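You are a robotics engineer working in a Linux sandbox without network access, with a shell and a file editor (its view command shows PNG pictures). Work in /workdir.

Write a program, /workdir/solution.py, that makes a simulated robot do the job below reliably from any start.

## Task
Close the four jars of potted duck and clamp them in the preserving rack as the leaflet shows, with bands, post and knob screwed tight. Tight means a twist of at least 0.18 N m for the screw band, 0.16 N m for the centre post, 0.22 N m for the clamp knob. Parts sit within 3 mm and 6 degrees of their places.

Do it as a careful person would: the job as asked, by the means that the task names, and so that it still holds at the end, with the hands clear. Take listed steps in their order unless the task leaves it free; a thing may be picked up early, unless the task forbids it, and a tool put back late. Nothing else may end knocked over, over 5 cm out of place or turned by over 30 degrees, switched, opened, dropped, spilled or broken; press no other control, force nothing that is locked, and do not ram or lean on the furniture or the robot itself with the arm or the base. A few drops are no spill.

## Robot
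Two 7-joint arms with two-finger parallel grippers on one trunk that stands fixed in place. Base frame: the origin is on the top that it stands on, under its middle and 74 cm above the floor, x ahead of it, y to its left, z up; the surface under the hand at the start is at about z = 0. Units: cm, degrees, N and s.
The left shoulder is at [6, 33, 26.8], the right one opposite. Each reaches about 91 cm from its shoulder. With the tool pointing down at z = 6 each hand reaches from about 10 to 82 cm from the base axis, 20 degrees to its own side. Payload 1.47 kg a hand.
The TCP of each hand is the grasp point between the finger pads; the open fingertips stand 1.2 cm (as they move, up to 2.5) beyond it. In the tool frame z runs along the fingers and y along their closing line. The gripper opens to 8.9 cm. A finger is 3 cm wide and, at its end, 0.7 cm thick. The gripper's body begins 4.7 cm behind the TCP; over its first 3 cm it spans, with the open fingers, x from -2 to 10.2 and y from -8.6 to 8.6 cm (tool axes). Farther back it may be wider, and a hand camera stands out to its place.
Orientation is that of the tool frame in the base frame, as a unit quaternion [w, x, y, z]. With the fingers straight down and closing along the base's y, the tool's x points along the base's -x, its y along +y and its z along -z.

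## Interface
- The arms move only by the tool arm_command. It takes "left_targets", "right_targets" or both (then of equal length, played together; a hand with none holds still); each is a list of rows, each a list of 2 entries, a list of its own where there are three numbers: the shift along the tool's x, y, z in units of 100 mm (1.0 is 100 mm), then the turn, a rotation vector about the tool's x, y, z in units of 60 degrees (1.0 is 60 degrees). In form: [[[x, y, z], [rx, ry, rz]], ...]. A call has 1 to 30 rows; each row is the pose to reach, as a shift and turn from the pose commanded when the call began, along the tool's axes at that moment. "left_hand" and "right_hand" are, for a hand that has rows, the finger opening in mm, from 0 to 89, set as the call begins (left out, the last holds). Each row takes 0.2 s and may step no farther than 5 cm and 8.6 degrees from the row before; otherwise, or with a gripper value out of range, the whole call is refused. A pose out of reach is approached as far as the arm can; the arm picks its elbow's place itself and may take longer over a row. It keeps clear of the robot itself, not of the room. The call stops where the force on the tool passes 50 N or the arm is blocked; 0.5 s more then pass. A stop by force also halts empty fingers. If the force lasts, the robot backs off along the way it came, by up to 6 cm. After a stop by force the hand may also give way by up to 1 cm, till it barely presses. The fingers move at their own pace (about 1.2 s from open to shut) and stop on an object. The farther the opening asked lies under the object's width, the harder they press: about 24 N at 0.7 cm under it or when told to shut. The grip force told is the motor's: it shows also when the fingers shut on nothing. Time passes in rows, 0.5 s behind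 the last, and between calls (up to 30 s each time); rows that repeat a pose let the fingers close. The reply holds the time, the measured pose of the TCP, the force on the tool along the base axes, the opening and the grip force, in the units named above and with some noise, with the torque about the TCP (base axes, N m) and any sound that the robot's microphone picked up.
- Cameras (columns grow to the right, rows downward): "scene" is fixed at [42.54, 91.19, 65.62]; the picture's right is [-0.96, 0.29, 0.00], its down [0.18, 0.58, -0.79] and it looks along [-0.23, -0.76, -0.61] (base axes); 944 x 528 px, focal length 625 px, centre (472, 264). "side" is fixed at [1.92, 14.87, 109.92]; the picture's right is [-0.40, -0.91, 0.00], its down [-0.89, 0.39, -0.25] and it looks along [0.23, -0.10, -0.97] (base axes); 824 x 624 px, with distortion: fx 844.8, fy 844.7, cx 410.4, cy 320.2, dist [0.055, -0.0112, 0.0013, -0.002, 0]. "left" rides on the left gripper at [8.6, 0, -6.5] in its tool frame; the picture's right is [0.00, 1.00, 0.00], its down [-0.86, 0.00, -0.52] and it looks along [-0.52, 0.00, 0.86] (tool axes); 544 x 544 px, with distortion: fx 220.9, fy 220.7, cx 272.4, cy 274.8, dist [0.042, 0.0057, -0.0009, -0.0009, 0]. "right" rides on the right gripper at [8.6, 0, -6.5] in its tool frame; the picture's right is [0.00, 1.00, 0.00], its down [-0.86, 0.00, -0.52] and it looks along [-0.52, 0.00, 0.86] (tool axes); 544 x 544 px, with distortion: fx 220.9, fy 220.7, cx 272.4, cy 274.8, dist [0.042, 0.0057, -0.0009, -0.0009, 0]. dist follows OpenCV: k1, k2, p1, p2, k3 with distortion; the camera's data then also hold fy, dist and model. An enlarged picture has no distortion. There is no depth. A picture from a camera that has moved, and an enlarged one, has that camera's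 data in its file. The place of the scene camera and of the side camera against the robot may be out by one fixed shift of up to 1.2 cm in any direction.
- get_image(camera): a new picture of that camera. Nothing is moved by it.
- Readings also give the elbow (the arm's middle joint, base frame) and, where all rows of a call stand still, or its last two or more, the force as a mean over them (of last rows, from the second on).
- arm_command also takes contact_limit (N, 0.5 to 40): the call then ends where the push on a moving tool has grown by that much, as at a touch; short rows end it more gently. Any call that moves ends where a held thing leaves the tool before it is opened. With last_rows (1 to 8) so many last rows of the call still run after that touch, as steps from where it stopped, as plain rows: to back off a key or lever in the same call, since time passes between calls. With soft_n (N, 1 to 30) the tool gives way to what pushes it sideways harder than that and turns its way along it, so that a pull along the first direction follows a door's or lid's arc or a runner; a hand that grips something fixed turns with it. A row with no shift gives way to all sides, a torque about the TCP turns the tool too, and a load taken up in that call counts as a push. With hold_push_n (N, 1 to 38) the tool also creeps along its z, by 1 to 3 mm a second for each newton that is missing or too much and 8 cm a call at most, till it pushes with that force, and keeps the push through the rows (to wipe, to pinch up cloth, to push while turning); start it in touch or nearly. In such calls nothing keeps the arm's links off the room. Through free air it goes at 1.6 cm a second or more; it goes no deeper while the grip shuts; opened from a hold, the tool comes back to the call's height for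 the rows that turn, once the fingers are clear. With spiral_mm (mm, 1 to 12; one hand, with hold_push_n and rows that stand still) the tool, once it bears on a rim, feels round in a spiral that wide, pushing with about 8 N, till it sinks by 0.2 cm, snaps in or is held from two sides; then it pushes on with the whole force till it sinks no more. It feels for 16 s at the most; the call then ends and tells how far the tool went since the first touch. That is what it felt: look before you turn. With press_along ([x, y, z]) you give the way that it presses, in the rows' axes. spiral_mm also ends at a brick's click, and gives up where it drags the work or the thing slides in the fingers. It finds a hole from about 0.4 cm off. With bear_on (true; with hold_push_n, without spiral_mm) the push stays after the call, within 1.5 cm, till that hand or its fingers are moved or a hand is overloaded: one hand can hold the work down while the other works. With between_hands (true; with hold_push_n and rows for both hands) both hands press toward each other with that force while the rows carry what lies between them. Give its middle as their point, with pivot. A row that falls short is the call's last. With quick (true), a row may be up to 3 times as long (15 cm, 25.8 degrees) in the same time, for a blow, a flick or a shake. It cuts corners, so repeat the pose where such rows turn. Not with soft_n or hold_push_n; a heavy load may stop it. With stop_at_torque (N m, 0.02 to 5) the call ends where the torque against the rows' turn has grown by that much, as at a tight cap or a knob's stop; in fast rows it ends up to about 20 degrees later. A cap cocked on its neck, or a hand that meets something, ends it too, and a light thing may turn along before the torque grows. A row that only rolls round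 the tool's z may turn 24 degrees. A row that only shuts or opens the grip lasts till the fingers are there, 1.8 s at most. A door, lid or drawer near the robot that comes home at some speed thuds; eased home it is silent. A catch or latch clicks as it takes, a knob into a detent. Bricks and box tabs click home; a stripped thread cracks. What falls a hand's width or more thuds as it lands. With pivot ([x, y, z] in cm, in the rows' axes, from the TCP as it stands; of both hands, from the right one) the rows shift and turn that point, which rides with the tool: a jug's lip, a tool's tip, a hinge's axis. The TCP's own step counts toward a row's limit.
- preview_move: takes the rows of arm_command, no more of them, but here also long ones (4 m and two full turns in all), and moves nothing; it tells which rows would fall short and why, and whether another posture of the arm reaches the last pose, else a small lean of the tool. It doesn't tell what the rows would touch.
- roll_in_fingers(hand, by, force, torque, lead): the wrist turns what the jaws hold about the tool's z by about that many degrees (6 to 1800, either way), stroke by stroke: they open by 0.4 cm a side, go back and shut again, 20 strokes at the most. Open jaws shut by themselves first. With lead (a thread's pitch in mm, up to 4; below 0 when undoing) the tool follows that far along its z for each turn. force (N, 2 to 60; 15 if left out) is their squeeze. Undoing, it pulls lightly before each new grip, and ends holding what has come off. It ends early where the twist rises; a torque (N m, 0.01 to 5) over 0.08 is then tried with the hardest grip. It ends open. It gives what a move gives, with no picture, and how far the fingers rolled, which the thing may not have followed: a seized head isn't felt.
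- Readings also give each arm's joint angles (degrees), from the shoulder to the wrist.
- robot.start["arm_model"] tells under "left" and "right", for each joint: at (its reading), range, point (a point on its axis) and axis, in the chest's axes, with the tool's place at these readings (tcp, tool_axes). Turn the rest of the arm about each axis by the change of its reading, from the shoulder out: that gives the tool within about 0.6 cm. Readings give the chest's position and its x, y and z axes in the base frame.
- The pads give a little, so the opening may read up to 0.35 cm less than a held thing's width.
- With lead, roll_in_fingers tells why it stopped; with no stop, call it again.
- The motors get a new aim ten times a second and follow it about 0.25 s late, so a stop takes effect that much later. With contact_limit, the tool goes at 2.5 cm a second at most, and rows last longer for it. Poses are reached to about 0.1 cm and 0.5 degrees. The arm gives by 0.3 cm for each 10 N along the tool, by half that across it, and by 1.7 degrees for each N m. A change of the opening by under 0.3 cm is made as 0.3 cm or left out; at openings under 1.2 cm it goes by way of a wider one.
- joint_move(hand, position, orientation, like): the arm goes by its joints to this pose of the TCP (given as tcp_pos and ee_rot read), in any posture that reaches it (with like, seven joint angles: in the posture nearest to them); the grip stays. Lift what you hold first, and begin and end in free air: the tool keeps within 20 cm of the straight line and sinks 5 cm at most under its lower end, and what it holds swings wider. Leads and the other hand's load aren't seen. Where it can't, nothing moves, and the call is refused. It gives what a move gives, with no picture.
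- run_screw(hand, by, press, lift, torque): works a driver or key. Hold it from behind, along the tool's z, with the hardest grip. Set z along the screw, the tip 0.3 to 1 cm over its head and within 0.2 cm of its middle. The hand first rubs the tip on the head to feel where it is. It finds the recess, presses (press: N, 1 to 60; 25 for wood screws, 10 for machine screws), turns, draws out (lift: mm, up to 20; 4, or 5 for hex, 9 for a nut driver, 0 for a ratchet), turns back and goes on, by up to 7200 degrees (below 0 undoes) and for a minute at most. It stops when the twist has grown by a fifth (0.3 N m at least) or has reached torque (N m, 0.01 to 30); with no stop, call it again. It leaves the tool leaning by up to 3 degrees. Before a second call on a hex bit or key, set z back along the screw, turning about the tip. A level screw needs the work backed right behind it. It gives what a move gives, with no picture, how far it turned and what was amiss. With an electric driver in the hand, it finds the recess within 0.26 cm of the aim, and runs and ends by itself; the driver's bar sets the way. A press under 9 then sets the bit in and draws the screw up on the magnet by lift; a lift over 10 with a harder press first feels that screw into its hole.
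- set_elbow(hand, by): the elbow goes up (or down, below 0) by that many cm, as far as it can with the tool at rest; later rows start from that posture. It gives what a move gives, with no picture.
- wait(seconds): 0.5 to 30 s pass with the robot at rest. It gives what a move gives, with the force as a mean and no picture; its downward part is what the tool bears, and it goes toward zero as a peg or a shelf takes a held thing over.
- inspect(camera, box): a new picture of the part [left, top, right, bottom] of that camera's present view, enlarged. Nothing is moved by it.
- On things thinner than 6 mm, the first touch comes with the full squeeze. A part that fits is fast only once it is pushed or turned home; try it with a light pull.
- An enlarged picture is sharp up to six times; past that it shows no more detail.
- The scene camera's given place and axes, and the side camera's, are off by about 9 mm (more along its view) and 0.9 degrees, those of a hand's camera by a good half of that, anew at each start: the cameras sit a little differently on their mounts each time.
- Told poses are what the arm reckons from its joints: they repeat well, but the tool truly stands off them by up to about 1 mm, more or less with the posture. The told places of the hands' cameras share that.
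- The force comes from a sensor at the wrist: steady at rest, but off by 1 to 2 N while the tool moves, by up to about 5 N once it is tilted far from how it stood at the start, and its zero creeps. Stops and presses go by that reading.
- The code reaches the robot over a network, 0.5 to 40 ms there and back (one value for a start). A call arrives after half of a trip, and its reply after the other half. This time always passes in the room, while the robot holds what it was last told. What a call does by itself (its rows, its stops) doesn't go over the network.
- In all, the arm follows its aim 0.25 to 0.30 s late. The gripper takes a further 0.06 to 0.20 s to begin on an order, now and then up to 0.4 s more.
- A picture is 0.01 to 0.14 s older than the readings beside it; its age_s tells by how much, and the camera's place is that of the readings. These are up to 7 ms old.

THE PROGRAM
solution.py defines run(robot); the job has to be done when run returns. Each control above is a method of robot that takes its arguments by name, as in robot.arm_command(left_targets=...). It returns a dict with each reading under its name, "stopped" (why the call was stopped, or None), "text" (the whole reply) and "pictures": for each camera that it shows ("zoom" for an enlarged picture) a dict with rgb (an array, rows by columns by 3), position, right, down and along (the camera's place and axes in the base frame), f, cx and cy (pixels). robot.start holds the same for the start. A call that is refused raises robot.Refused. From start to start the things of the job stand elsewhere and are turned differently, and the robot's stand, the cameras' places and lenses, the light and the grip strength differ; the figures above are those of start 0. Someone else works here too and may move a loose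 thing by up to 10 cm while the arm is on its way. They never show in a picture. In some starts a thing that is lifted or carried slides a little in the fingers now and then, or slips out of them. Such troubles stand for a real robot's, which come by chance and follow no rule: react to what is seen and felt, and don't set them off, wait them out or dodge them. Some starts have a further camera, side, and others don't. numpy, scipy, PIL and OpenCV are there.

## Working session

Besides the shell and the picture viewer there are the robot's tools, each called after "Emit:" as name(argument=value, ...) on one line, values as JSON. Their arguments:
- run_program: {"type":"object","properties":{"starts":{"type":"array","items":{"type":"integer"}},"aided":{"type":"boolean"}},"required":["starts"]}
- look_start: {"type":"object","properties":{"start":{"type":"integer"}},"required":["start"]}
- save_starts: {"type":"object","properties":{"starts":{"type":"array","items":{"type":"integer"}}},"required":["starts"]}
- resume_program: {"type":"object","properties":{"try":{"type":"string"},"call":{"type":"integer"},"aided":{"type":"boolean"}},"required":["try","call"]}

Start 0 reads:
time_s: 0.0
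left_tcp_pos: [36.21, 14.93, 31.98]
left_ee_rot: [0.0, -0.001, 1.0, 0.0]
left_wrist_force: [0.0, 0.0, 0.0]
left_ft_torque: [0.0, 0.0, 0.0]
left_finger_gap: 8.88
left_grip_force: 0.1
left_joint angles: [61.5, -27.6, -24.1, 125.5, -11.1, 80.3, -138.2]
left_elbow: [3.41, 42.18, 55.0]
right_tcp_pos: [43.88, -14.69, 27.87]
right_ee_rot: [0.0, 0.0, 1.0, 0.0]
right_wrist_force: [0.0, 0.0, 0.0]
right_ft_torque: [0.0, 0.0, 0.0]
right_finger_gap: 8.88
right_grip_force: 0.2
right_joint angles: [83.3, -18.4, -51.0, 119.8, -14.9, 72.6, -141.6]
right_elbow: [9.41, -39.6, 55.6]
chest position: [-0.01, 0.01, 26.78]
chest axes: [[1.0, 0.0004, 0.0], [-0.0004, 1.0, 0.0], [0.0, 0.0, 1.0]]
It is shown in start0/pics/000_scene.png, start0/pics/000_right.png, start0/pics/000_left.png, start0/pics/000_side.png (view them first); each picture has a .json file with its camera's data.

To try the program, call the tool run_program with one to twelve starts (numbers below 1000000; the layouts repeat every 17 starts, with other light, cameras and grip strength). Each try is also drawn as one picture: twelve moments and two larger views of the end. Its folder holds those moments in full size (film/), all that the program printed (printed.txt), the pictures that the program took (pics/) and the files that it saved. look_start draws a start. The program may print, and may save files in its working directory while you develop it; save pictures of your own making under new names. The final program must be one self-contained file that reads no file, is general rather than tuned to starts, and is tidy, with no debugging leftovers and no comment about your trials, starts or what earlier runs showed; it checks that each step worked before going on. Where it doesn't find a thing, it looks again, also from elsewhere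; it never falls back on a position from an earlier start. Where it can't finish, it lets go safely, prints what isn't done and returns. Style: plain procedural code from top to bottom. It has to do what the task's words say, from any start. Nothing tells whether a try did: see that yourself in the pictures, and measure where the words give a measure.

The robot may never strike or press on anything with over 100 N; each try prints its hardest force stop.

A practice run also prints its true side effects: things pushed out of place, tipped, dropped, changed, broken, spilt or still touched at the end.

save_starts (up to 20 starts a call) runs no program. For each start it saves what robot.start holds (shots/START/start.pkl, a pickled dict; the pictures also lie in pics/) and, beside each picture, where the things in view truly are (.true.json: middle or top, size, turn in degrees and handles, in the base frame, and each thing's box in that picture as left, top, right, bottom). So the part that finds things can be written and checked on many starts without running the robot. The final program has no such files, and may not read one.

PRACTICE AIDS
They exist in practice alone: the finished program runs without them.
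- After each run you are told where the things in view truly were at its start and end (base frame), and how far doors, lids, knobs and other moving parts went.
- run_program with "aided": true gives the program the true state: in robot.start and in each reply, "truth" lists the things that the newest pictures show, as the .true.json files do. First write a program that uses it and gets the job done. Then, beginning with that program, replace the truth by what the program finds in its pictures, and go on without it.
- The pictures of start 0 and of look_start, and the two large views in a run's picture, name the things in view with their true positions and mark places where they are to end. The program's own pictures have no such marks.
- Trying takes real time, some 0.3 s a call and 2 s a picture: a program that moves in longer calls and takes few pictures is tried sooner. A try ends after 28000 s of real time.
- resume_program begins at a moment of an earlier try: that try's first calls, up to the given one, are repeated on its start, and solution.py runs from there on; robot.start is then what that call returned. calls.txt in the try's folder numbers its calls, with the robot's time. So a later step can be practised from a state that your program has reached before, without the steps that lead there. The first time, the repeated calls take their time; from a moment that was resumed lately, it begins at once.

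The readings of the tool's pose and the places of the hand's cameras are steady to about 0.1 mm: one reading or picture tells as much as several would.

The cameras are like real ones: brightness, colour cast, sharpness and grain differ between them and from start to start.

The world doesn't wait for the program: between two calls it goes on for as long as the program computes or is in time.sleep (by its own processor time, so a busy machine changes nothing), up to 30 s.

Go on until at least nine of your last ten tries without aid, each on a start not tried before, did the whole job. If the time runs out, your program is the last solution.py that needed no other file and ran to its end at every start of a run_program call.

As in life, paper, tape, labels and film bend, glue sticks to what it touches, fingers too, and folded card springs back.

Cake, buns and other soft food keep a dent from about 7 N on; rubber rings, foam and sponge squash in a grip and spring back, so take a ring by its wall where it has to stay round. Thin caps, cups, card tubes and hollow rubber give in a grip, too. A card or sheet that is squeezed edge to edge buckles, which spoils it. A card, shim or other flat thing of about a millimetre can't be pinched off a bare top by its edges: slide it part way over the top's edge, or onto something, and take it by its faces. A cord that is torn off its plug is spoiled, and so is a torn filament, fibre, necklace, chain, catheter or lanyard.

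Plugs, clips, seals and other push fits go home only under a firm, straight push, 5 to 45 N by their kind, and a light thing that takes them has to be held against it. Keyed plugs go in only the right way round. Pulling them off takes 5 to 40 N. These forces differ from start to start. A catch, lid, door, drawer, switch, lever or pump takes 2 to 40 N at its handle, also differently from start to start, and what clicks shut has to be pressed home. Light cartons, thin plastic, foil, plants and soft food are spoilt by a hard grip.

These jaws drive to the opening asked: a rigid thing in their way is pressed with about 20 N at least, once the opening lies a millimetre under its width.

```bash
cd /workdir; ls -laR . | head -50; cat start0/pics/*.json; nproc; free -g; python3 -c "import cv2, numpy, scipy; print(cv2.__version__, numpy.__version__, scipy.__version__)"
```

```text
.:
total 16
drwxr-xr-x  4 agent agent 4096 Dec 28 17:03 .
drwxr-xr-x 22 root  root  4096 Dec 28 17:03 ..
drwxr-xr-x  2 agent agent 4096 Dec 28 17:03 pics
drwxr-xr-x  3 agent agent 4096 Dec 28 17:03 start0

./pics:
total 8
drwxr-xr-x 2 agent agent 4096 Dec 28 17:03 .
drwxr-xr-x 4 agent agent 4096 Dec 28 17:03 ..

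./start0:
total 12
drwxr-xr-x 3 agent agent 4096 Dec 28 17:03 .
drwxr-xr-x 4 agent agent 4096 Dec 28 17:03 ..
drwxr-xr-x 2 agent agent 4096 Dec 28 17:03 pics

./start0/pics:
total 2100
drwxr-xr-x 2 agent agent   4096 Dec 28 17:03 .
drwxr-xr-x 3 agent agent   4096 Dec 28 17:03 ..
-rw-r--r-- 1 agent agent    266 Jan  1  1970 000_left.json
-rw-r--r-- 1 agent agent 359237 Jan  1  1970 000_left.png
-rw-r--r-- 1 agent agent    273 Jan  1  1970 000_right.json
-rw-r--r-- 1 agent agent 335931 Jan  1  1970 000_right.png
-rw-r--r-- 1 agent agent    194 Jan  1  1970 000_scene.json
-rw-r--r-- 1 agent agent 751401 Jan  1  1970 000_scene.png
-rw-r--r-- 1 agent agent    271 Jan  1  1970 000_side.json
-rw-r--r-- 1 agent agent 668660 Jan  1  1970 000_side.png
{"position": [27.63, 14.9, 38.44], "right": [-0.0001, 1.0, 0.0002], "down": [0.8563, 0.0, 0.5166], "along": [0.5166, 0.0002, -0.8563], "f": 220.9, "cx": 272.4, "cy": 274.8, "fy": 220.7, "dist": [0.042, 0.0057, -0.0009, -0.0009, 0], "model": "radial", "age_s": 0.042}{"position": [35.23, -14.72, 34.39], "right": [0.0007, 1.0, -0.0004], "down": [0.8561, -0.0004, 0.5167], "along": [0.5167, -0.0007, -0.8561], "f": 220.9, "cx": 272.4, "cy": 274.8, "fy": 220.7, "dist": [0.042, 0.0057, -0.0009, -0.0009, 0], "model": "radial", "age_s": 0.021}{"position": [42.54, 91.19, 65.62], "right": [-0.9574, 0.2888, 0.0], "down": [0.1764, 0.5848, -0.7917], "along": [-0.2287, -0.758, -0.6109], "f": 624.9, "cx": 472.0, "cy": 264.0, "age_s": 0.033}{"position": [1.92, 14.87, 109.92], "right": [-0.4042, -0.9147, 0.0], "down": [-0.8865, 0.3918, -0.246], "along": [0.225, -0.0995, -0.9693], "f": 844.8, "cx": 410.4, "cy": 320.2, "fy": 844.7, "dist": [0.055, -0.0112, 0.0013, -0.002, 0], "model": "radial", "age_s": 0.029}2
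               total        used        free      shared  buff/cache   available
Mem:               3           0           3           0           0           3
Swap:              0           0           0
4.12.0 2.3.5 1.16.1
```

View /workdir/start0/pics/000_scene.png

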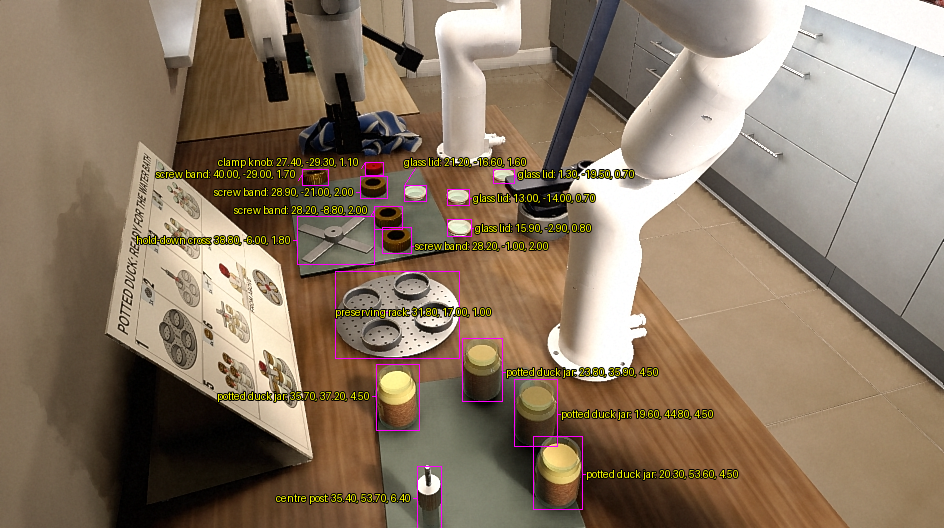

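View /workdir/start0/pics/000_side.png

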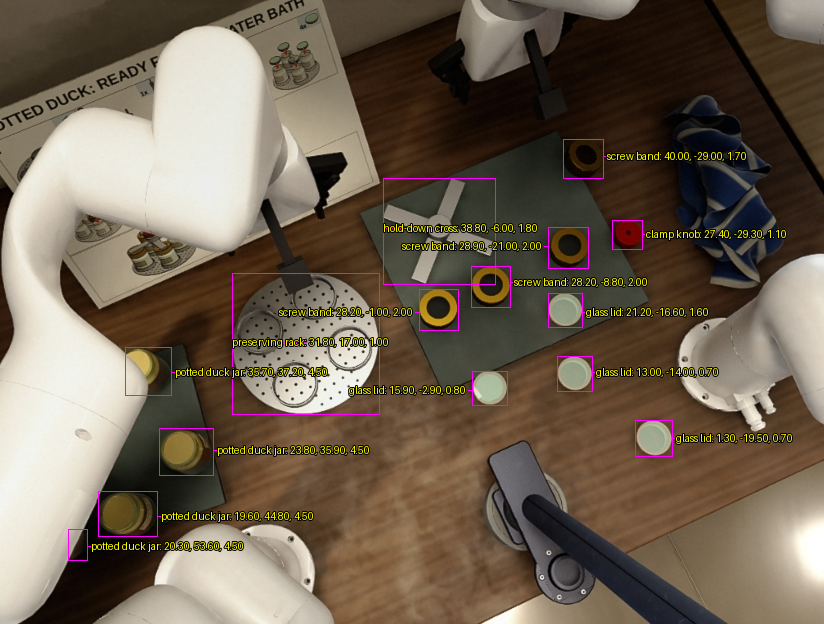

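View /workdir/start0/pics/000_left.png

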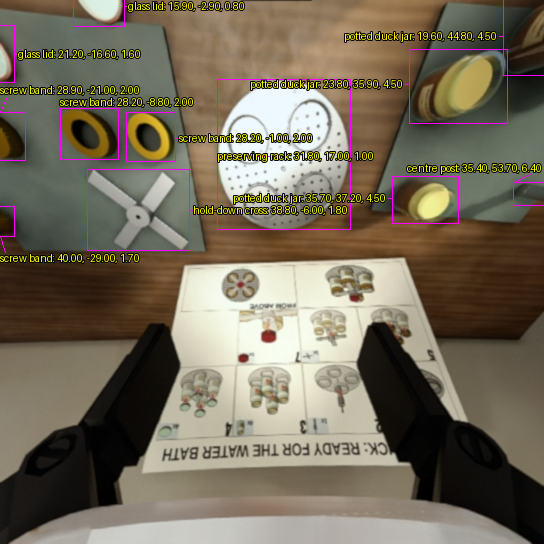

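View /workdir/start0/pics/000_right.png

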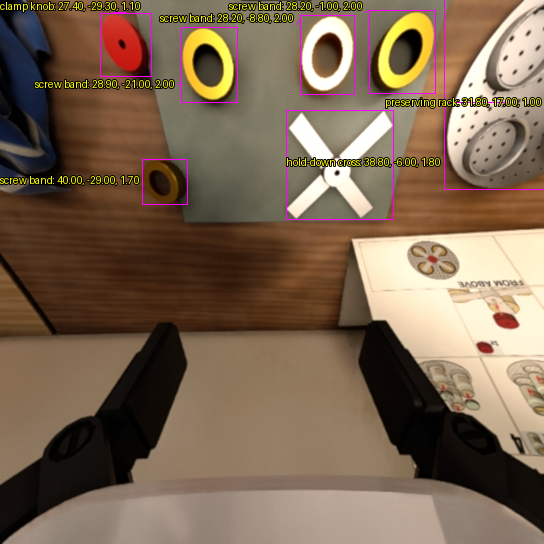

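Emit:
save_starts(starts=[0,1,2,3,4,5,6,7,8,9,10,11,12,13,14,15,16])

```text
shots/0: start.pkl, pics/000_scene.true.json, pics/000_right.true.json, pics/000_left.true.json, pics/000_side.true.json
shots/1: start.pkl, pics/000_scene.true.json, pics/000_right.true.json, pics/000_left.true.json, pics/000_side.true.json
shots/2: start.pkl, pics/000_scene.true.json, pics/000_right.true.json, pics/000_left.true.json, pics/000_side.true.json
shots/3: start.pkl, pics/000_scene.true.json, pics/000_right.true.json, pics/000_left.true.json, pics/000_side.true.json
shots/4: start.pkl, pics/000_scene.true.json, pics/000_right.true.json, pics/000_left.true.json, pics/000_side.true.json
shots/5: start.pkl, pics/000_scene.true.json, pics/000_right.true.json, pics/000_left.true.json, pics/000_side.true.json
shots/6: start.pkl, pics/000_scene.true.json, pics/000_right.true.json, pics/000_left.true.json, pics/000_side.true.json
shots/7: start.pkl, pics/000_scene.true.json, pics/000_right.true.json, pics/000_left.true.json, pics/000_side.true.json
shots/8: start.pkl, pics/000_scene.true.json, pics/000_right.true.json, pics/000_left.true.json, pics/000_side.true.json
shots/9: start.pkl, pics/000_scene.true.json, pics/000_right.true.json, pics/000_left.true.json, pics/000_side.true.json
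shots/10: start.pkl, pics/000_scene.true.json, pics/000_right.true.json, pics/000_left.true.json, pics/000_side.true.json
shots/11: start.pkl, pics/000_scene.true.json, pics/000_right.true.json, pics/000_left.true.json, pics/000_side.true.json
shots/12: start.pkl, pics/000_scene.true.json, pics/000_right.true.json, pics/000_left.true.json, pics/000_side.true.json
shots/13: start.pkl, pics/000_scene.true.json, pics/000_right.true.json, pics/000_left.true.json, pics/000_side.true.json
shots/14: start.pkl, pics/000_scene.true.json, pics/000_right.true.json, pics/000_left.true.json, pics/000_side.true.json
shots/15: start.pkl, pics/000_scene.true.json, pics/000_right.true.json, pics/000_left.true.json, pics/000_side.true.json
shots/16: start.pkl, pics/000_scene.true.json, pics/000_right.true.json, pics/000_left.true.json, pics/000_side.true.json
```

```bash
cd /workdir; ls -R shots/0; cat shots/0/pics/000_scene.true.json; python3 -c "
import pickle
d=pickle.load(open('shots/0/start.pkl','rb'))
for k,v in d.items():
    if k=='pictures':
        for c,p in v.items(): print(c,{kk:(vv if kk!='rgb' else vv.shape) for kk,vv in p.items()})
    else: print(repr(k),repr(v))
"
```

```text
shots/0:
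pics
start.pkl

shots/0/pics:
000_left.json
000_left.png
000_left.true.json
000_right.json
000_right.png
000_right.true.json
000_scene.json
000_scene.png
000_scene.true.json
000_side.json
000_side.png
000_side.true.json
{"time_s": 0.0, "things": [{"name": "preserving rack", "centre": [31.8, 17.0, 1.0], "size": [19.6, 19.6, 2.0], "yaw": -80.0, "tilt": 0, "foot_top_z": [0.0, 2.1], "box": [335, 271, 459, 358]}, {"name": "potted duck jar", "centre": [19.6, 44.8, 4.5], "size": [5.2, 5.2, 7.2], "yaw": -24.0, "tilt": 0, "foot_top_z": [0.9, 8.1], "box": [514, 379, 557, 446]}, {"name": "glass lid", "centre": [15.9, -2.9, 0.8], "size": [4.5, 4.5, 1.3], "yaw": -113.0, "tilt": 5, "foot_top_z": [-0.1, 1.7], "box": [447, 219, 471, 236]}, {"name": "potted duck jar", "centre": [23.8, 35.9, 4.5], "size": [5.2, 5.2, 7.2], "yaw": 32.0, "tilt": 0, "foot_top_z": [0.9, 8.1], "box": [462, 338, 502, 401]}, {"name": "glass lid", "centre": [1.3, -19.5, 0.7], "size": [4.5, 4.5, 1.3], "yaw": 138.0, "tilt": 0, "foot_top_z": [0.0, 1.3], "box": [493, 169, 514, 183]}, {"name": "potted duck jar", "centre": [35.7, 37.2, 4.5], "size": [5.2, 5.2, 7.2], "yaw": 81.0, "tilt": 0, "foot_top_z": [0.9, 8.1], "box": [376, 364, 419, 430]}, {"name": "glass lid", "centre": [21.2, -16.6, 1.6], "size": [4.5, 4.5, 1.3], "yaw": -90.0, "tilt": 0, "foot_top_z": [0.9, 2.2], "box": [404, 185, 426, 201]}, {"name": "potted duck jar", "centre": [20.3, 53.6, 4.5], "size": [5.2, 5.2, 7.2], "yaw": 46.0, "tilt": 0, "foot_top_z": [0.9, 8.1], "box": [533, 436, 582, 509]}, {"name": "glass lid", "centre": [13.0, -14.0, 0.7], "size": [4.5, 4.5, 1.3], "yaw": 157.0, "tilt": 0, "foot_top_z": [0.0, 1.3], "box": [447, 189, 469, 205]}, {"name": "hold-down cross", "centre": [38.8, -6.0, 1.8], "size": [12.9, 12.9, 1.8], "yaw": -90.0, "tilt": 0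, "foot_top_z": [0.9, 2.7], "box": [297, 216, 374, 264]}, {"name": "screw band", "centre": [28.2, -1.0, 2.0], "size": [5.1, 5.1, 2.1], "yaw": 90.0, "tilt": 0, "foot_top_z": [0.9, 3.0], "box": [382, 227, 411, 253]}, {"name": "screw band", "centre": [28.2, -8.8, 2.0], "size": [5.1, 5.1, 2.1], "yaw": 90.0, "tilt": 0, "foot_top_z": [0.9, 3.0], "box": [374, 206, 402, 229]}, {"name": "screw band", "centre": [28.9, -21.0, 2.0], "size": [5.1, 5.1, 2.1], "yaw": -159.0, "tilt": 0, "foot_top_z": [0.9, 3.0], "box": [360, 176, 387, 198]}, {"name": "screw band", "centre": [40.0, -29.0, 1.7], "size": [5.1, 5.1, 2.1], "yaw": -127.0, "tilt": 16, "foot_top_z": [-0.3, 3.7], "box": [302, 169, 328, 185]}, {"name": "centre post", "centre": [35.4, 53.7, 6.4], "size": [2.5, 2.5, 11.0], "yaw": 84.0, "tilt": 0, "foot_top_z": [0.9, 11.9], "box": [417, 466, 441, 528]}, {"name": "clamp knob", "centre": [27.4, -29.3, 1.1], "size": [3.8, 3.8, 2.1], "yaw": -120.0, "tilt": 5, "foot_top_z": [-0.2, 2.4], "box": [365, 162, 383, 175]}]}'stopped' None
'text' 'time_s: 0.0\nleft_tcp_pos: [36.21, 14.93, 31.98]\nleft_ee_rot: [0.0, -0.001, 1.0, 0.0]\nleft_wrist_force: [0.0, 0.0, 0.0]\nleft_ft_torque: [0.0, 0.0, 0.0]\nleft_finger_gap: 8.88\nleft_grip_force: 0.1\nleft_joint angles: [61.5, -27.6, -24.1, 125.5, -11.1, 80.3, -138.2]\nleft_elbow: [3.41, 42.18, 55.0]\nright_tcp_pos: [43.88, -14.69, 27.87]\nright_ee_rot: [0.0, 0.0, 1.0, 0.0]\nright_wrist_force: [0.0, 0.0, 0.0]\nright_ft_torque: [0.0, 0.0, 0.0]\nright_finger_gap: 8.88\nright_grip_force: 0.2\nright_joint angles: [83.3, -18.4, -51.0, 119.8, -14.9, 72.6, -141.6]\nright_elbow: [9.41, -39.6, 55.6]\nchest position: [-0.01, 0.01, 26.78]\nchest axes: [[1.0, 0.0004, 0.0], [-0.0004, 1.0, 0.0], [0.0, 0.0, 1.0]]'
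'time_s' 0.0
'left_tcp_pos' [36.21, 14.93, 31.98]
'left_ee_rot' [0.0, -0.001, 1.0, 0.0]
'left_wrist_force' [0.0, 0.0, 0.0]
'left_ft_torque' [0.0, 0.0, 0.0]
'left_finger_gap' 8.88
'left_grip_force' 0.1
'left_joint angles' [61.5, -27.6, -24.1, 125.5, -11.1, 80.3, -138.2]
'left_elbow' [3.41, 42.18, 55.0]
'right_tcp_pos' [43.88, -14.69, 27.87]
'right_ee_rot' [0.0, 0.0, 1.0, 0.0]
'right_wrist_force' [0.0, 0.0, 0.0]
'right_ft_torque' [0.0, 0.0, 0.0]
'right_finger_gap' 8.88
'right_grip_force' 0.2
'right_joint angles' [83.3, -18.4, -51.0, 119.8, -14.9, 72.6, -141.6]
'right_elbow' [9.41, -39.6, 55.6]
'chest position' [-0.01, 0.01, 26.78]
'chest axes' [[1.0, 0.0004, 0.0], [-0.0004, 1.0, 0.0], [0.0, 0.0, 1.0]]
scene {'position': array([42.54, 91.19, 65.62]), 'right': array([-0.9574,  0.2888,  0.    ]), 'down': array([ 0.1764,  0.5848, -0.7917]), 'along': array([-0.2287, -0.758 , -0.6109]), 'f': 624.9, 'cx': 472.0, 'cy': 264.0, 'age_s': 0.033, 'rgb': (528, 944, 3)}
right {'position': array([ 35.23, -14.72,  34.39]), 'right': array([ 7.e-04,  1.e+00, -4.e-04]), 'down': array([ 8.561e-01, -4.000e-04,  5.167e-01]), 'along': array([ 5.167e-01, -7.000e-04, -8.561e-01]), 'f': 220.9, 'cx': 272.4, 'cy': 274.8, 'fy': 220.7, 'dist': array([ 0.042 ,  0.0057, -0.0009, -0.0009,  0.    ]), 'model': 'radial', 'age_s': 0.021, 'rgb': (544, 544, 3)}
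left {'position': array([27.63, 14.9 , 38.44]), 'right': array([-1.e-04,  1.e+00,  2.e-04]), 'down': array([0.8563, 0.    , 0.5166]), 'along': array([ 5.166e-01,  2.000e-04, -8.563e-01]), 'f': 220.9, 'cx': 272.4, 'cy': 274.8, 'fy': 220.7, 'dist': array([ 0.042 ,  0.0057, -0.0009, -0.0009,  0.    ]), 'model': 'radial', 'age_s': 0.042, 'rgb': (544, 544, 3)}
side {'position': array([  1.92,  14.87, 109.92]), 'right': array([-0.4042, -0.9147,  0.    ]), 'down': array([-0.8865,  0.3918, -0.246 ]), 'along': array([ 0.225 , -0.0995, -0.9693]), 'f': 844.8, 'cx': 410.4, 'cy': 320.2, 'fy': 844.7, 'dist': array([ 0.055 , -0.0112,  0.0013, -0.002 ,  0.    ]), 'model': 'radial', 'age_s': 0.029, 'rgb': (624, 824, 3)}
'arm_model' {'left': {'at': [61.48, -27.57, -24.07, 125.45, -11.05, 80.26, -138.17], 'range': [[-175.0, 175.0], [-116.0, 118.0], [-175.0, 175.0], [-3.0, 181.0], [-175.0, 175.0], [-95.0, 178.0], [-175.0, 175.0]], 'point': [[6.0, 33.0, 0.0], [6.0, 33.0, 0.0], [-0.47, 44.91, 25.98], [3.44, 42.2, 28.2], [30.56, 19.96, 29.87], [30.56, 19.96, 29.87], [36.22, 14.9, 20.16]], 'axis': [[0.0, 0.0, -1.0], [0.8787, 0.4775, 0.0], [0.2209, -0.4066, -0.8865], [0.6296, 0.7536, -0.1888], [-0.7349, 0.6565, 0.17], [0.6663, 0.7457, 0.0002], [0.0005, -0.0007, 1.0]], 'slides': [False, False, False, False, False, False, False], 'tcp': [36.22, 14.91, 5.18], 'tool_axes': [[-1.0, -0.0008, 0.0005], [-0.0008, 1.0, 0.0007], [-0.0005, 0.0007, -1.0]]}, 'right': {'at': [83.34, -18.43, -50.95, 119.81, -14.89, 72.62, -141.58], 'range': [[-175.0, 175.0], [-116.0, 118.0], [-175.0, 175.0], [-3.0, 181.0], [-175.0, 175.0], [-95.0, 178.0], [-175.0, 175.0]], 'point': [[6.0, -33.0, 0.0], [6.0, -33.0, 0.0], [4.93, -42.2, 27.8], [9.34, -39.55, 28.85], [37.94, -19.42, 25.76], [37.94, -19.42, 25.76], [43.89, -14.69, 16.06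]], 'axis': [[0.0, 0.0, 1.0], [-0.9933, 0.116, 0.0], [-0.0367, -0.3139, 0.9487], [-0.5403, 0.8049, 0.2455], [0.7477, 0.593, -0.2988], [-0.6214, 0.7835, 0.0002], [-0.0002, 0.0001, -1.0]], 'slides': [False, False, False, False, False, False, False], 'tcp': [43.89, -14.69, 1.08], 'tool_axes': [[-1.0, 0.0, 0.0002], [0.0, 1.0, 0.0001], [-0.0002, 0.0001, -1.0]]}}
```

```bash
cd /workdir; mkdir -p v; cat > montage.py <<'EOF'
import sys,cv2,numpy as np
def montage(files,cols,out,scale=1.0):
    ims=[]
    for f in files:
        im=cv2.imread(f) if isinstance(f,str) else f
        if im is None: continue
        im=cv2.resize(im,None,fx=scale,fy=scale,interpolation=cv2.INTER_AREA if scale<1 else cv2.INTER_CUBIC)
        if isinstance(f,str): cv2.putText(im,f[-28:],(3,14),cv2.FONT_HERSHEY_SIMPLEX,0.45,(0,255,0),1)
        ims.append(im)
    h=max(i.shape[0] for i in ims);w=max(i.shape[1] for i in ims)
    rows=(len(ims)+cols-1)//cols
    M=np.zeros((rows*h,cols*w,3),np.uint8)
    for k,i in enumerate(ims):
        M[(k//cols)*h:(k//cols)*h+i.shape[0],(k%cols)*w:(k%cols)*w+i.shape[1]]=i
    cv2.imwrite(out,M)
if __name__=='__main__':
    montage(sys.argv[4:],int(sys.argv[2]),sys.argv[1],float(sys.argv[3]))
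EOF
python3 montage.py v/m1.png 3 0.7 $(for i in 0 1 2 3 4 5 6 7 8; do echo shots/$i/pics/000_scene.png; done)
python3 montage.py v/m2.png 3 0.7 $(for i in 9 10 11 12 13 14 15 16; do echo shots/$i/pics/000_scene.png; done)
python3 - <<'EOF'
import json,glob,pickle
for s in range(17):
    seen={}
    for f in glob.glob(f'shots/{s}/pics/*.true.json'):
        for t in json.load(open(f))['things']:
            seen[(t['name'],tuple(t['centre']))]=t
    d=pickle.load(open(f'shots/{s}/start.pkl','rb'))
    print('---',s,d['left_tcp_pos'],d['right_tcp_pos'],d['chest position'],d['pictures']['scene']['position'])
    names=sorted(set(k[0] for k in seen))
    for n in names:
        print('  ',n,' '.join(f"{t['centre']}"+(f"T{t['tilt']}" if t['tilt'] else '')+(f"y{t['yaw']:.0f}" if n in('preserving rack','hold-down cross') else '') for k,t in seen.items() if k[0]==n), set(tuple(t['size']) for k,t in seen.items() if k[0]==n) if s<3 else '')
EOF
```

```text
--- 0 [36.21, 14.93, 31.98] [43.88, -14.69, 27.87] [-0.01, 0.01, 26.78] [42.54 91.19 65.62]
   centre post [35.4, 53.7, 6.4] {(2.5, 2.5, 11.0)}
   clamp knob [27.4, -29.3, 1.1]T5 {(3.8, 3.8, 2.1)}
   glass lid [15.9, -2.9, 0.8]T5 [1.3, -19.5, 0.7] [21.2, -16.6, 1.6] [13.0, -14.0, 0.7] {(4.5, 4.5, 1.3)}
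   hold-down cross [38.8, -6.0, 1.8]y-90 {(12.9, 12.9, 1.8)}
   potted duck jar [19.6, 44.8, 4.5] [23.8, 35.9, 4.5] [35.7, 37.2, 4.5] [20.3, 53.6, 4.5] {(5.2, 5.2, 7.2)}
   preserving rack [31.8, 17.0, 1.0]y-80 {(19.6, 19.6, 2.0)}
   screw band [28.2, -1.0, 2.0] [28.2, -8.8, 2.0] [28.9, -21.0, 2.0] [40.0, -29.0, 1.7]T16 {(5.1, 5.1, 2.1)}
--- 1 [26.94, 67.07, 25.48] [38.61, -6.43, 31.79] [-0.0, 0.0, 26.8] [ 52.86 101.32  67.81]
   centre post [40.4, 55.7, 6.4] {(2.5, 2.5, 11.0)}
   clamp knob [48.0, -14.5, 2.0] {(3.8, 3.8, 2.1)}
   glass lid [17.2, -4.4, 0.7] [31.6, -17.4, 1.6] [14.0, 2.8, 0.7] [6.6, -18.8, 0.7] {(4.5, 4.5, 1.3)}
   hold-down cross [44.3, -1.3, 1.8]y-90 {(12.9, 12.9, 1.8)}
   potted duck jar [30.6, 62.7, 4.1]T14 [23.4, 53.3, 4.5] [22.2, 39.2, 4.5] [30.7, 50.5, 4.5] {(5.2, 5.2, 7.2)}
   preserving rack [35.6, 20.1, 1.0]y-85 {(19.6, 19.6, 2.0)}
   screw band [39.8, -24.0, 1.8]T18 [33.7, -4.1, 2.0] [40.0, -13.8, 2.0] [50.3, -24.1, 1.6]T13 {(5.1, 5.1, 2.1)}
--- 2 [45.38, 9.27, 25.54] [37.68, -26.79, 29.29] [0.0, 0.0, 26.78] [ 49.68 -79.85 110.52]
   centre post [38.5, 44.0, 6.4] {(2.5, 2.5, 11.0)}
   clamp knob [49.8, -34.5, 2.0] {(3.8, 3.8, 2.1)}
   glass lid [13.5, -15.7, 0.7] [26.2, -18.8, 1.6] [31.4, -33.7, 1.6] [17.3, -23.6, 0.7] {(4.5, 4.5, 1.3)}
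   hold-down cross [43.8, -16.0, 1.8]y-90 {(12.9, 12.9, 1.8)}
   potted duck jar [23.0, 42.7, 4.5] [37.1, 23.6, 4.5] [41.1, 36.6, 4.5] [20.6, 34.4, 4.2]T19 {(5.2, 5.2, 7.2)}
   preserving rack [34.3, 7.8, 1.0]y-87 {(19.6, 19.6, 2.0)}
   screw band [32.0, -8.7, 2.0] [33.2, -18.8, 2.0] [42.3, -28.8, 2.0] [40.9, -37.4, 2.0] {(5.1, 5.1, 2.1)}
--- 3 [44.23, 13.71, 28.53] [41.87, -19.76, 28.49] [-0.01, 0.01, 26.79] [54.62 77.37 69.9 ]
   centre post [37.5, 46.8, 6.4] 
   clamp knob [52.0, -30.1, 1.1]T6 
   glass lid [26.2, -6.0, 1.6] [15.6, -4.7, 0.7] [23.2, -21.9, 1.6] [8.9, -14.1, 0.7] 
   hold-down cross [43.8, -11.0, 1.8]y-90 
   potted duck jar [23.8, 40.3, 4.5] [34.3, 36.3, 4.5] [45.6, 36.2, 4.1]T16 [41.7, 26.9, 4.5] 
   preserving rack [39.5, 10.3, 1.0]y-90 
   screw band [33.2, -6.0, 2.0] [30.6, -32.2, 2.0] [33.2, -21.6, 2.0] [40.9, -30.7, 2.0] 
--- 4 [35.99, 29.09, 34.74] [37.46, -11.41, 33.8] [-0.0, 0.0, 26.8] [17.65 85.89 77.23]
   centre post [39.8, 53.0, 6.4] 
   clamp knob [43.9, -16.5, 2.0] 
   glass lid [26.2, -1.0, 1.6] [24.1, -11.6, 1.6] [18.7, -0.7, 0.7] [14.9, -21.4, 0.7] 
   hold-down cross [43.8, -6.0, 1.8]y-90 
   potted duck jar [32.0, 43.9, 4.5] [32.8, 58.4, 4.1]T15 [29.7, 34.9, 4.5] [41.4, 32.0, 4.5] 
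   preserving rack [35.2, 15.9, 1.0]y-97 
   screw band [48.8, -24.2, 2.0] [33.2, -8.8, 2.0] [33.2, -16.6, 2.0] [31.3, -28.8, 1.8]T17 
--- 5 [36.74, 28.12, 34.78] [44.29, -13.5, 26.89] [-0.01, 0.01, 26.81] [30.19 96.88 68.99]
   centre post [39.8, 58.0, 6.4] 
   clamp knob [35.9, -20.2, 2.0] 
   glass lid [16.7, -5.5, 0.7] [26.3, -12.1, 1.6] [6.4, -13.7, 0.7] [10.8, 5.1, 0.7] 
   hold-down cross [43.8, -1.0, 1.8]y-90 
   potted duck jar [39.5, 51.0, 4.5] [28.4, 46.6, 4.5] [28.7, 60.0, 4.5] [37.5, 40.5, 4.5] 
   preserving rack [36.5, 22.2, 1.0]y-83 
   screw band [32.6, 5.9, 2.0] [51.8, -12.4, 1.7]T16 [33.2, -11.6, 2.0] [46.4, -22.7, 2.0] 
--- 6 [45.73, 7.22, 24.36] [39.41, -24.39, 27.9] [0.0, -0.0, 26.8] [-16.15 -33.78  92.8 ]
   centre post [39.8, 48.0, 6.4] 
   clamp knob [40.5, -29.1, 2.0] 
   glass lid [21.9, -5.8, 1.2]T21 [25.8, -22.8, 1.6] [8.3, -16.9, 0.7] [15.9, -24.8, 0.7] 
   hold-down cross [43.8, -11.0, 1.8]y-90 
   potted duck jar [26.0, 48.7, 4.5] [25.1, 30.3, 4.5] [46.5, 28.0, 4.2]T17 [34.4, 27.8, 4.5] 
   preserving rack [33.8, 10.2, 1.0]y-85 
   screw band [33.2, -6.0, 2.0] [33.2, -13.8, 2.0] [48.6, -33.4, 1.7]T17 [33.2, -29.4, 2.0] 
--- 7 [42.62, 32.19, 24.48] [38.88, -4.75, 27.95] [-0.01, 0.01, 26.8] [-10.16 -29.13  89.47]
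   centre post [39.8, 58.0, 6.4] 
   clamp knob [42.1, -12.0, 2.0] 
   glass lid [25.8, -4.0, 1.6] [8.4, -16.3, 0.7] [11.4, 0.9, 0.7] [25.9, -15.5, 1.6] 
   hold-down cross [43.8, -1.0, 1.8]y-90 
   potted duck jar [29.0, 63.2, 4.2]T17 [28.7, 49.3, 4.5] [38.8, 51.0, 4.5] [36.2, 40.6, 4.5] 
   preserving rack [40.2, 23.7, 1.0]y-178 
   screw band [33.2, 4.0, 2.0] [33.2, -3.8, 2.0] [33.2, -11.6, 2.0] [50.0, -20.5, 2.0] 
--- 8 [44.16, 13.78, 27.71] [43.74, -22.06, 34.07] [0.01, -0.0, 26.79] [-27.7  -44.74 116.39]
   centre post [39.8, 48.0, 6.4] 
   clamp knob [39.5, -31.7, 2.0] 
   glass lid [26.2, -6.0, 1.6] [23.3, -13.1, 1.6] [11.9, -15.2, 0.7] [13.9, -4.8, 0.7] 
   hold-down cross [43.8, -11.0, 1.8]y-90 
   potted duck jar [24.8, 39.5, 4.5] [26.6, 27.9, 4.5] [42.9, 40.6, 4.5] [40.7, 28.1, 4.5] 
   preserving rack [33.6, 10.7, 1.0]y-91 
   screw band [33.2, -6.0, 2.0] [33.2, -13.8, 2.0] [33.2, -21.6, 2.0] [33.2, -29.4, 2.0] 
--- 9 [45.82, 6.23, 21.7] [35.69, -29.57, 34.68] [0.0, -0.01, 26.8] [34.57 72.65 73.73]
   centre post [39.8, 43.0, 6.4] 
   clamp knob [43.3, -35.5, 2.0] 
   glass lid [22.3, -20.1, 1.4]T26 [15.3, -9.7, 0.7] [26.2, -26.6, 1.6] [22.1, -35.2, 1.3]T24 
   hold-down cross [43.8, -16.0, 1.8]y-90 
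   potted duck jar [21.2, 35.4, 4.2]T18 [31.6, 32.6, 4.5] [42.4, 34.4, 4.5] [43.7, 25.6, 4.5] 
   preserving rack [36.7, 6.4, 1.0]y-92 
   screw band [33.2, -11.0, 2.0] [33.2, -18.8, 2.0] [33.2, -26.6, 2.0] [33.2, -34.4, 2.0] 
--- 10 [44.31, 13.22, 27.04] [42.3, -18.79, 27.73] [-0.01, -0.02, 26.8] [-21.7  -39.46  79.8 ]
   centre post [39.3, 48.3, 6.4] 
   clamp knob [52.2, -27.9, 1.1]T5 
   glass lid [26.2, -6.0, 1.6] [15.2, -9.8, 0.7] [18.2, -18.2, 0.7] [17.0, -28.7, 0.7] 
   hold-down cross [43.8, -11.0, 1.8]y-90 
   potted duck jar [25.2, 39.8, 4.5] [24.8, 30.6, 4.5] [38.4, 41.3, 4.5] [46.3, 33.3, 4.1]T16 
   preserving rack [35.4, 12.8, 1.0]y82 
   screw band [33.2, -6.0, 2.0] [42.8, -23.9, 2.0] [34.1, -23.5, 2.0] [36.3, -32.7, 2.0] 
--- 11 [44.11, 13.99, 27.71] [40.59, -22.24, 29.68] [0.0, 0.0, 26.81] [10.6  86.96 65.05]
   centre post [40.6, 47.0, 6.4] 
   clamp knob [39.1, -25.0, 2.0] 
   glass lid [26.1, -8.5, 1.6] [17.1, -19.5, 0.7] [24.9, -28.7, 1.6] [11.7, -6.7, 0.7] 
   hold-down cross [51.3, -25.4, 1.8]T7y167 
   potted duck jar [24.0, 47.8, 4.5] [46.8, 38.5, 4.1]T15 [32.6, 50.5, 4.5] [21.1, 35.5, 4.2]T21 
   preserving rack [33.4, 10.7, 1.0]y-96 
   screw band [33.2, -6.0, 2.0] [33.2, -13.8, 2.0] [33.2, -21.6, 2.0] [37.6, -32.5, 2.0] 
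--- 12 [6.82, 73.02, 25.2] [38.58, 6.57, 34.12] [0.01, -0.01, 26.81] [55.32 81.61 95.7 ]
   centre post [34.8, 73.0, 6.4] 
   clamp knob [46.8, -7.6, 1.1]T6 
   glass lid [21.2, 19.0, 1.6] [20.1, 4.9, 1.6] [1.1, 18.1, 0.7] [10.8, 3.6, 0.7] 
   hold-down cross [38.8, 14.0, 1.8]y-90 
   potted duck jar [38.9, 66.3, 4.5] [25.3, 74.7, 4.5] [41.9, 75.1, 4.1]T14 [22.2, 52.7, 4.5] 
   preserving rack [31.0, 36.0, 1.0]y-89 
   screw band [28.2, 19.0, 2.0] [28.2, 11.2, 2.0] [28.2, 3.4, 2.0] [29.7, -4.3, 2.0] 
--- 13 [43.68, 15.3, 26.88] [43.86, -25.92, 32.96] [0.0, 0.0, 26.82] [-10.41 -47.14  81.7 ]
   centre post [39.8, 48.0, 6.4] 
   clamp knob [44.7, -29.6, 2.0] 
   glass lid [23.3, -13.2, 1.6] [2.8, -9.8, 0.7] [12.9, -23.9, 0.7] [26.2, -29.4, 1.6] 
   hold-down cross [43.8, -11.0, 1.8]y-90 
   potted duck jar [21.0, 42.7, 4.1]T16 [24.5, 31.6, 4.5] [35.9, 37.8, 4.5] [34.1, 52.9, 4.2]T20 
   preserving rack [34.2, 13.5, 1.0]y-96 
   screw band [33.2, -6.0, 2.0] [47.6, -22.6, 2.0] [36.1, -24.4, 2.0] [33.3, -33.8, 1.8]T17 
--- 14 [42.59, 30.83, 26.5] [37.75, -10.34, 32.13] [0.0, -0.03, 26.79] [ -8.31 -24.21  94.89]
   centre post [39.8, 58.0, 6.4] 
   clamp knob [42.1, -17.4, 2.0] 
   glass lid [22.2, 1.5, 1.3]T25 [16.8, -8.6, 0.7] [25.8, -5.3, 1.6] [13.0, -18.0, 0.7] 
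   hold-down cross [43.8, -1.0, 1.8]y-90 
   potted duck jar [30.1, 42.8, 4.5] [21.4, 43.3, 4.2]T21 [43.1, 48.5, 4.5] [34.0, 61.2, 4.5] 
   preserving rack [35.4, 22.8, 1.0]y12 
   screw band [33.2, 4.0, 2.0] [50.2, -17.3, 2.0] [33.2, -11.6, 2.0] [33.2, -19.4, 2.0] 
--- 15 [37.53, 27.09, 31.82] [38.82, -4.83, 32.66] [-0.0, -0.01, 26.82] [49.43 84.9  79.26]
   centre post [39.8, 58.0, 6.4] 
   clamp knob [40.9, -12.5, 2.0] 
   glass lid [18.6, 5.5, 0.7] [25.9, -1.7, 1.6] [8.3, -5.4, 0.7] [15.9, -21.7, 0.7] 
   hold-down cross [44.0, -2.0, 1.8]y-89 
   potted duck jar [28.3, 54.2, 4.5] [21.1, 44.9, 4.1]T16 [46.3, 49.4, 4.2]T18 [44.4, 41.4, 4.5] 
   preserving rack [34.2, 20.9, 1.0]y-98 
   screw band [33.3, 2.9, 2.0] [33.5, -4.9, 2.0] [47.4, -23.6, 2.0] [33.7, -20.5, 2.0] 
--- 16 [44.68, 36.75, 30.31] [38.64, -6.37, 28.27] [-0.01, 0.01, 26.81] [38.46 85.72 78.01]
   centre post [39.8, 58.0, 6.4] 
   clamp knob [43.3, -12.0, 2.0] 
   glass lid [11.6, 4.9, 0.7] [20.9, -11.9, 0.8]T5 [26.2, 3.1, 1.6] [9.0, -19.6, 0.7] 
   hold-down cross [43.8, -1.0, 1.8]y-90 
   potted duck jar [21.2, 55.4, 4.2]T18 [26.3, 40.7, 4.5] [42.0, 49.3, 4.5] [33.1, 41.6, 4.5] 
   preserving rack [34.7, 20.7, 1.0]y-91 
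   screw band [44.3, -24.0, 1.7]T16 [33.2, -3.8, 2.0] [33.2, -11.6, 2.0] [27.3, -23.4, 1.9]T21 
```

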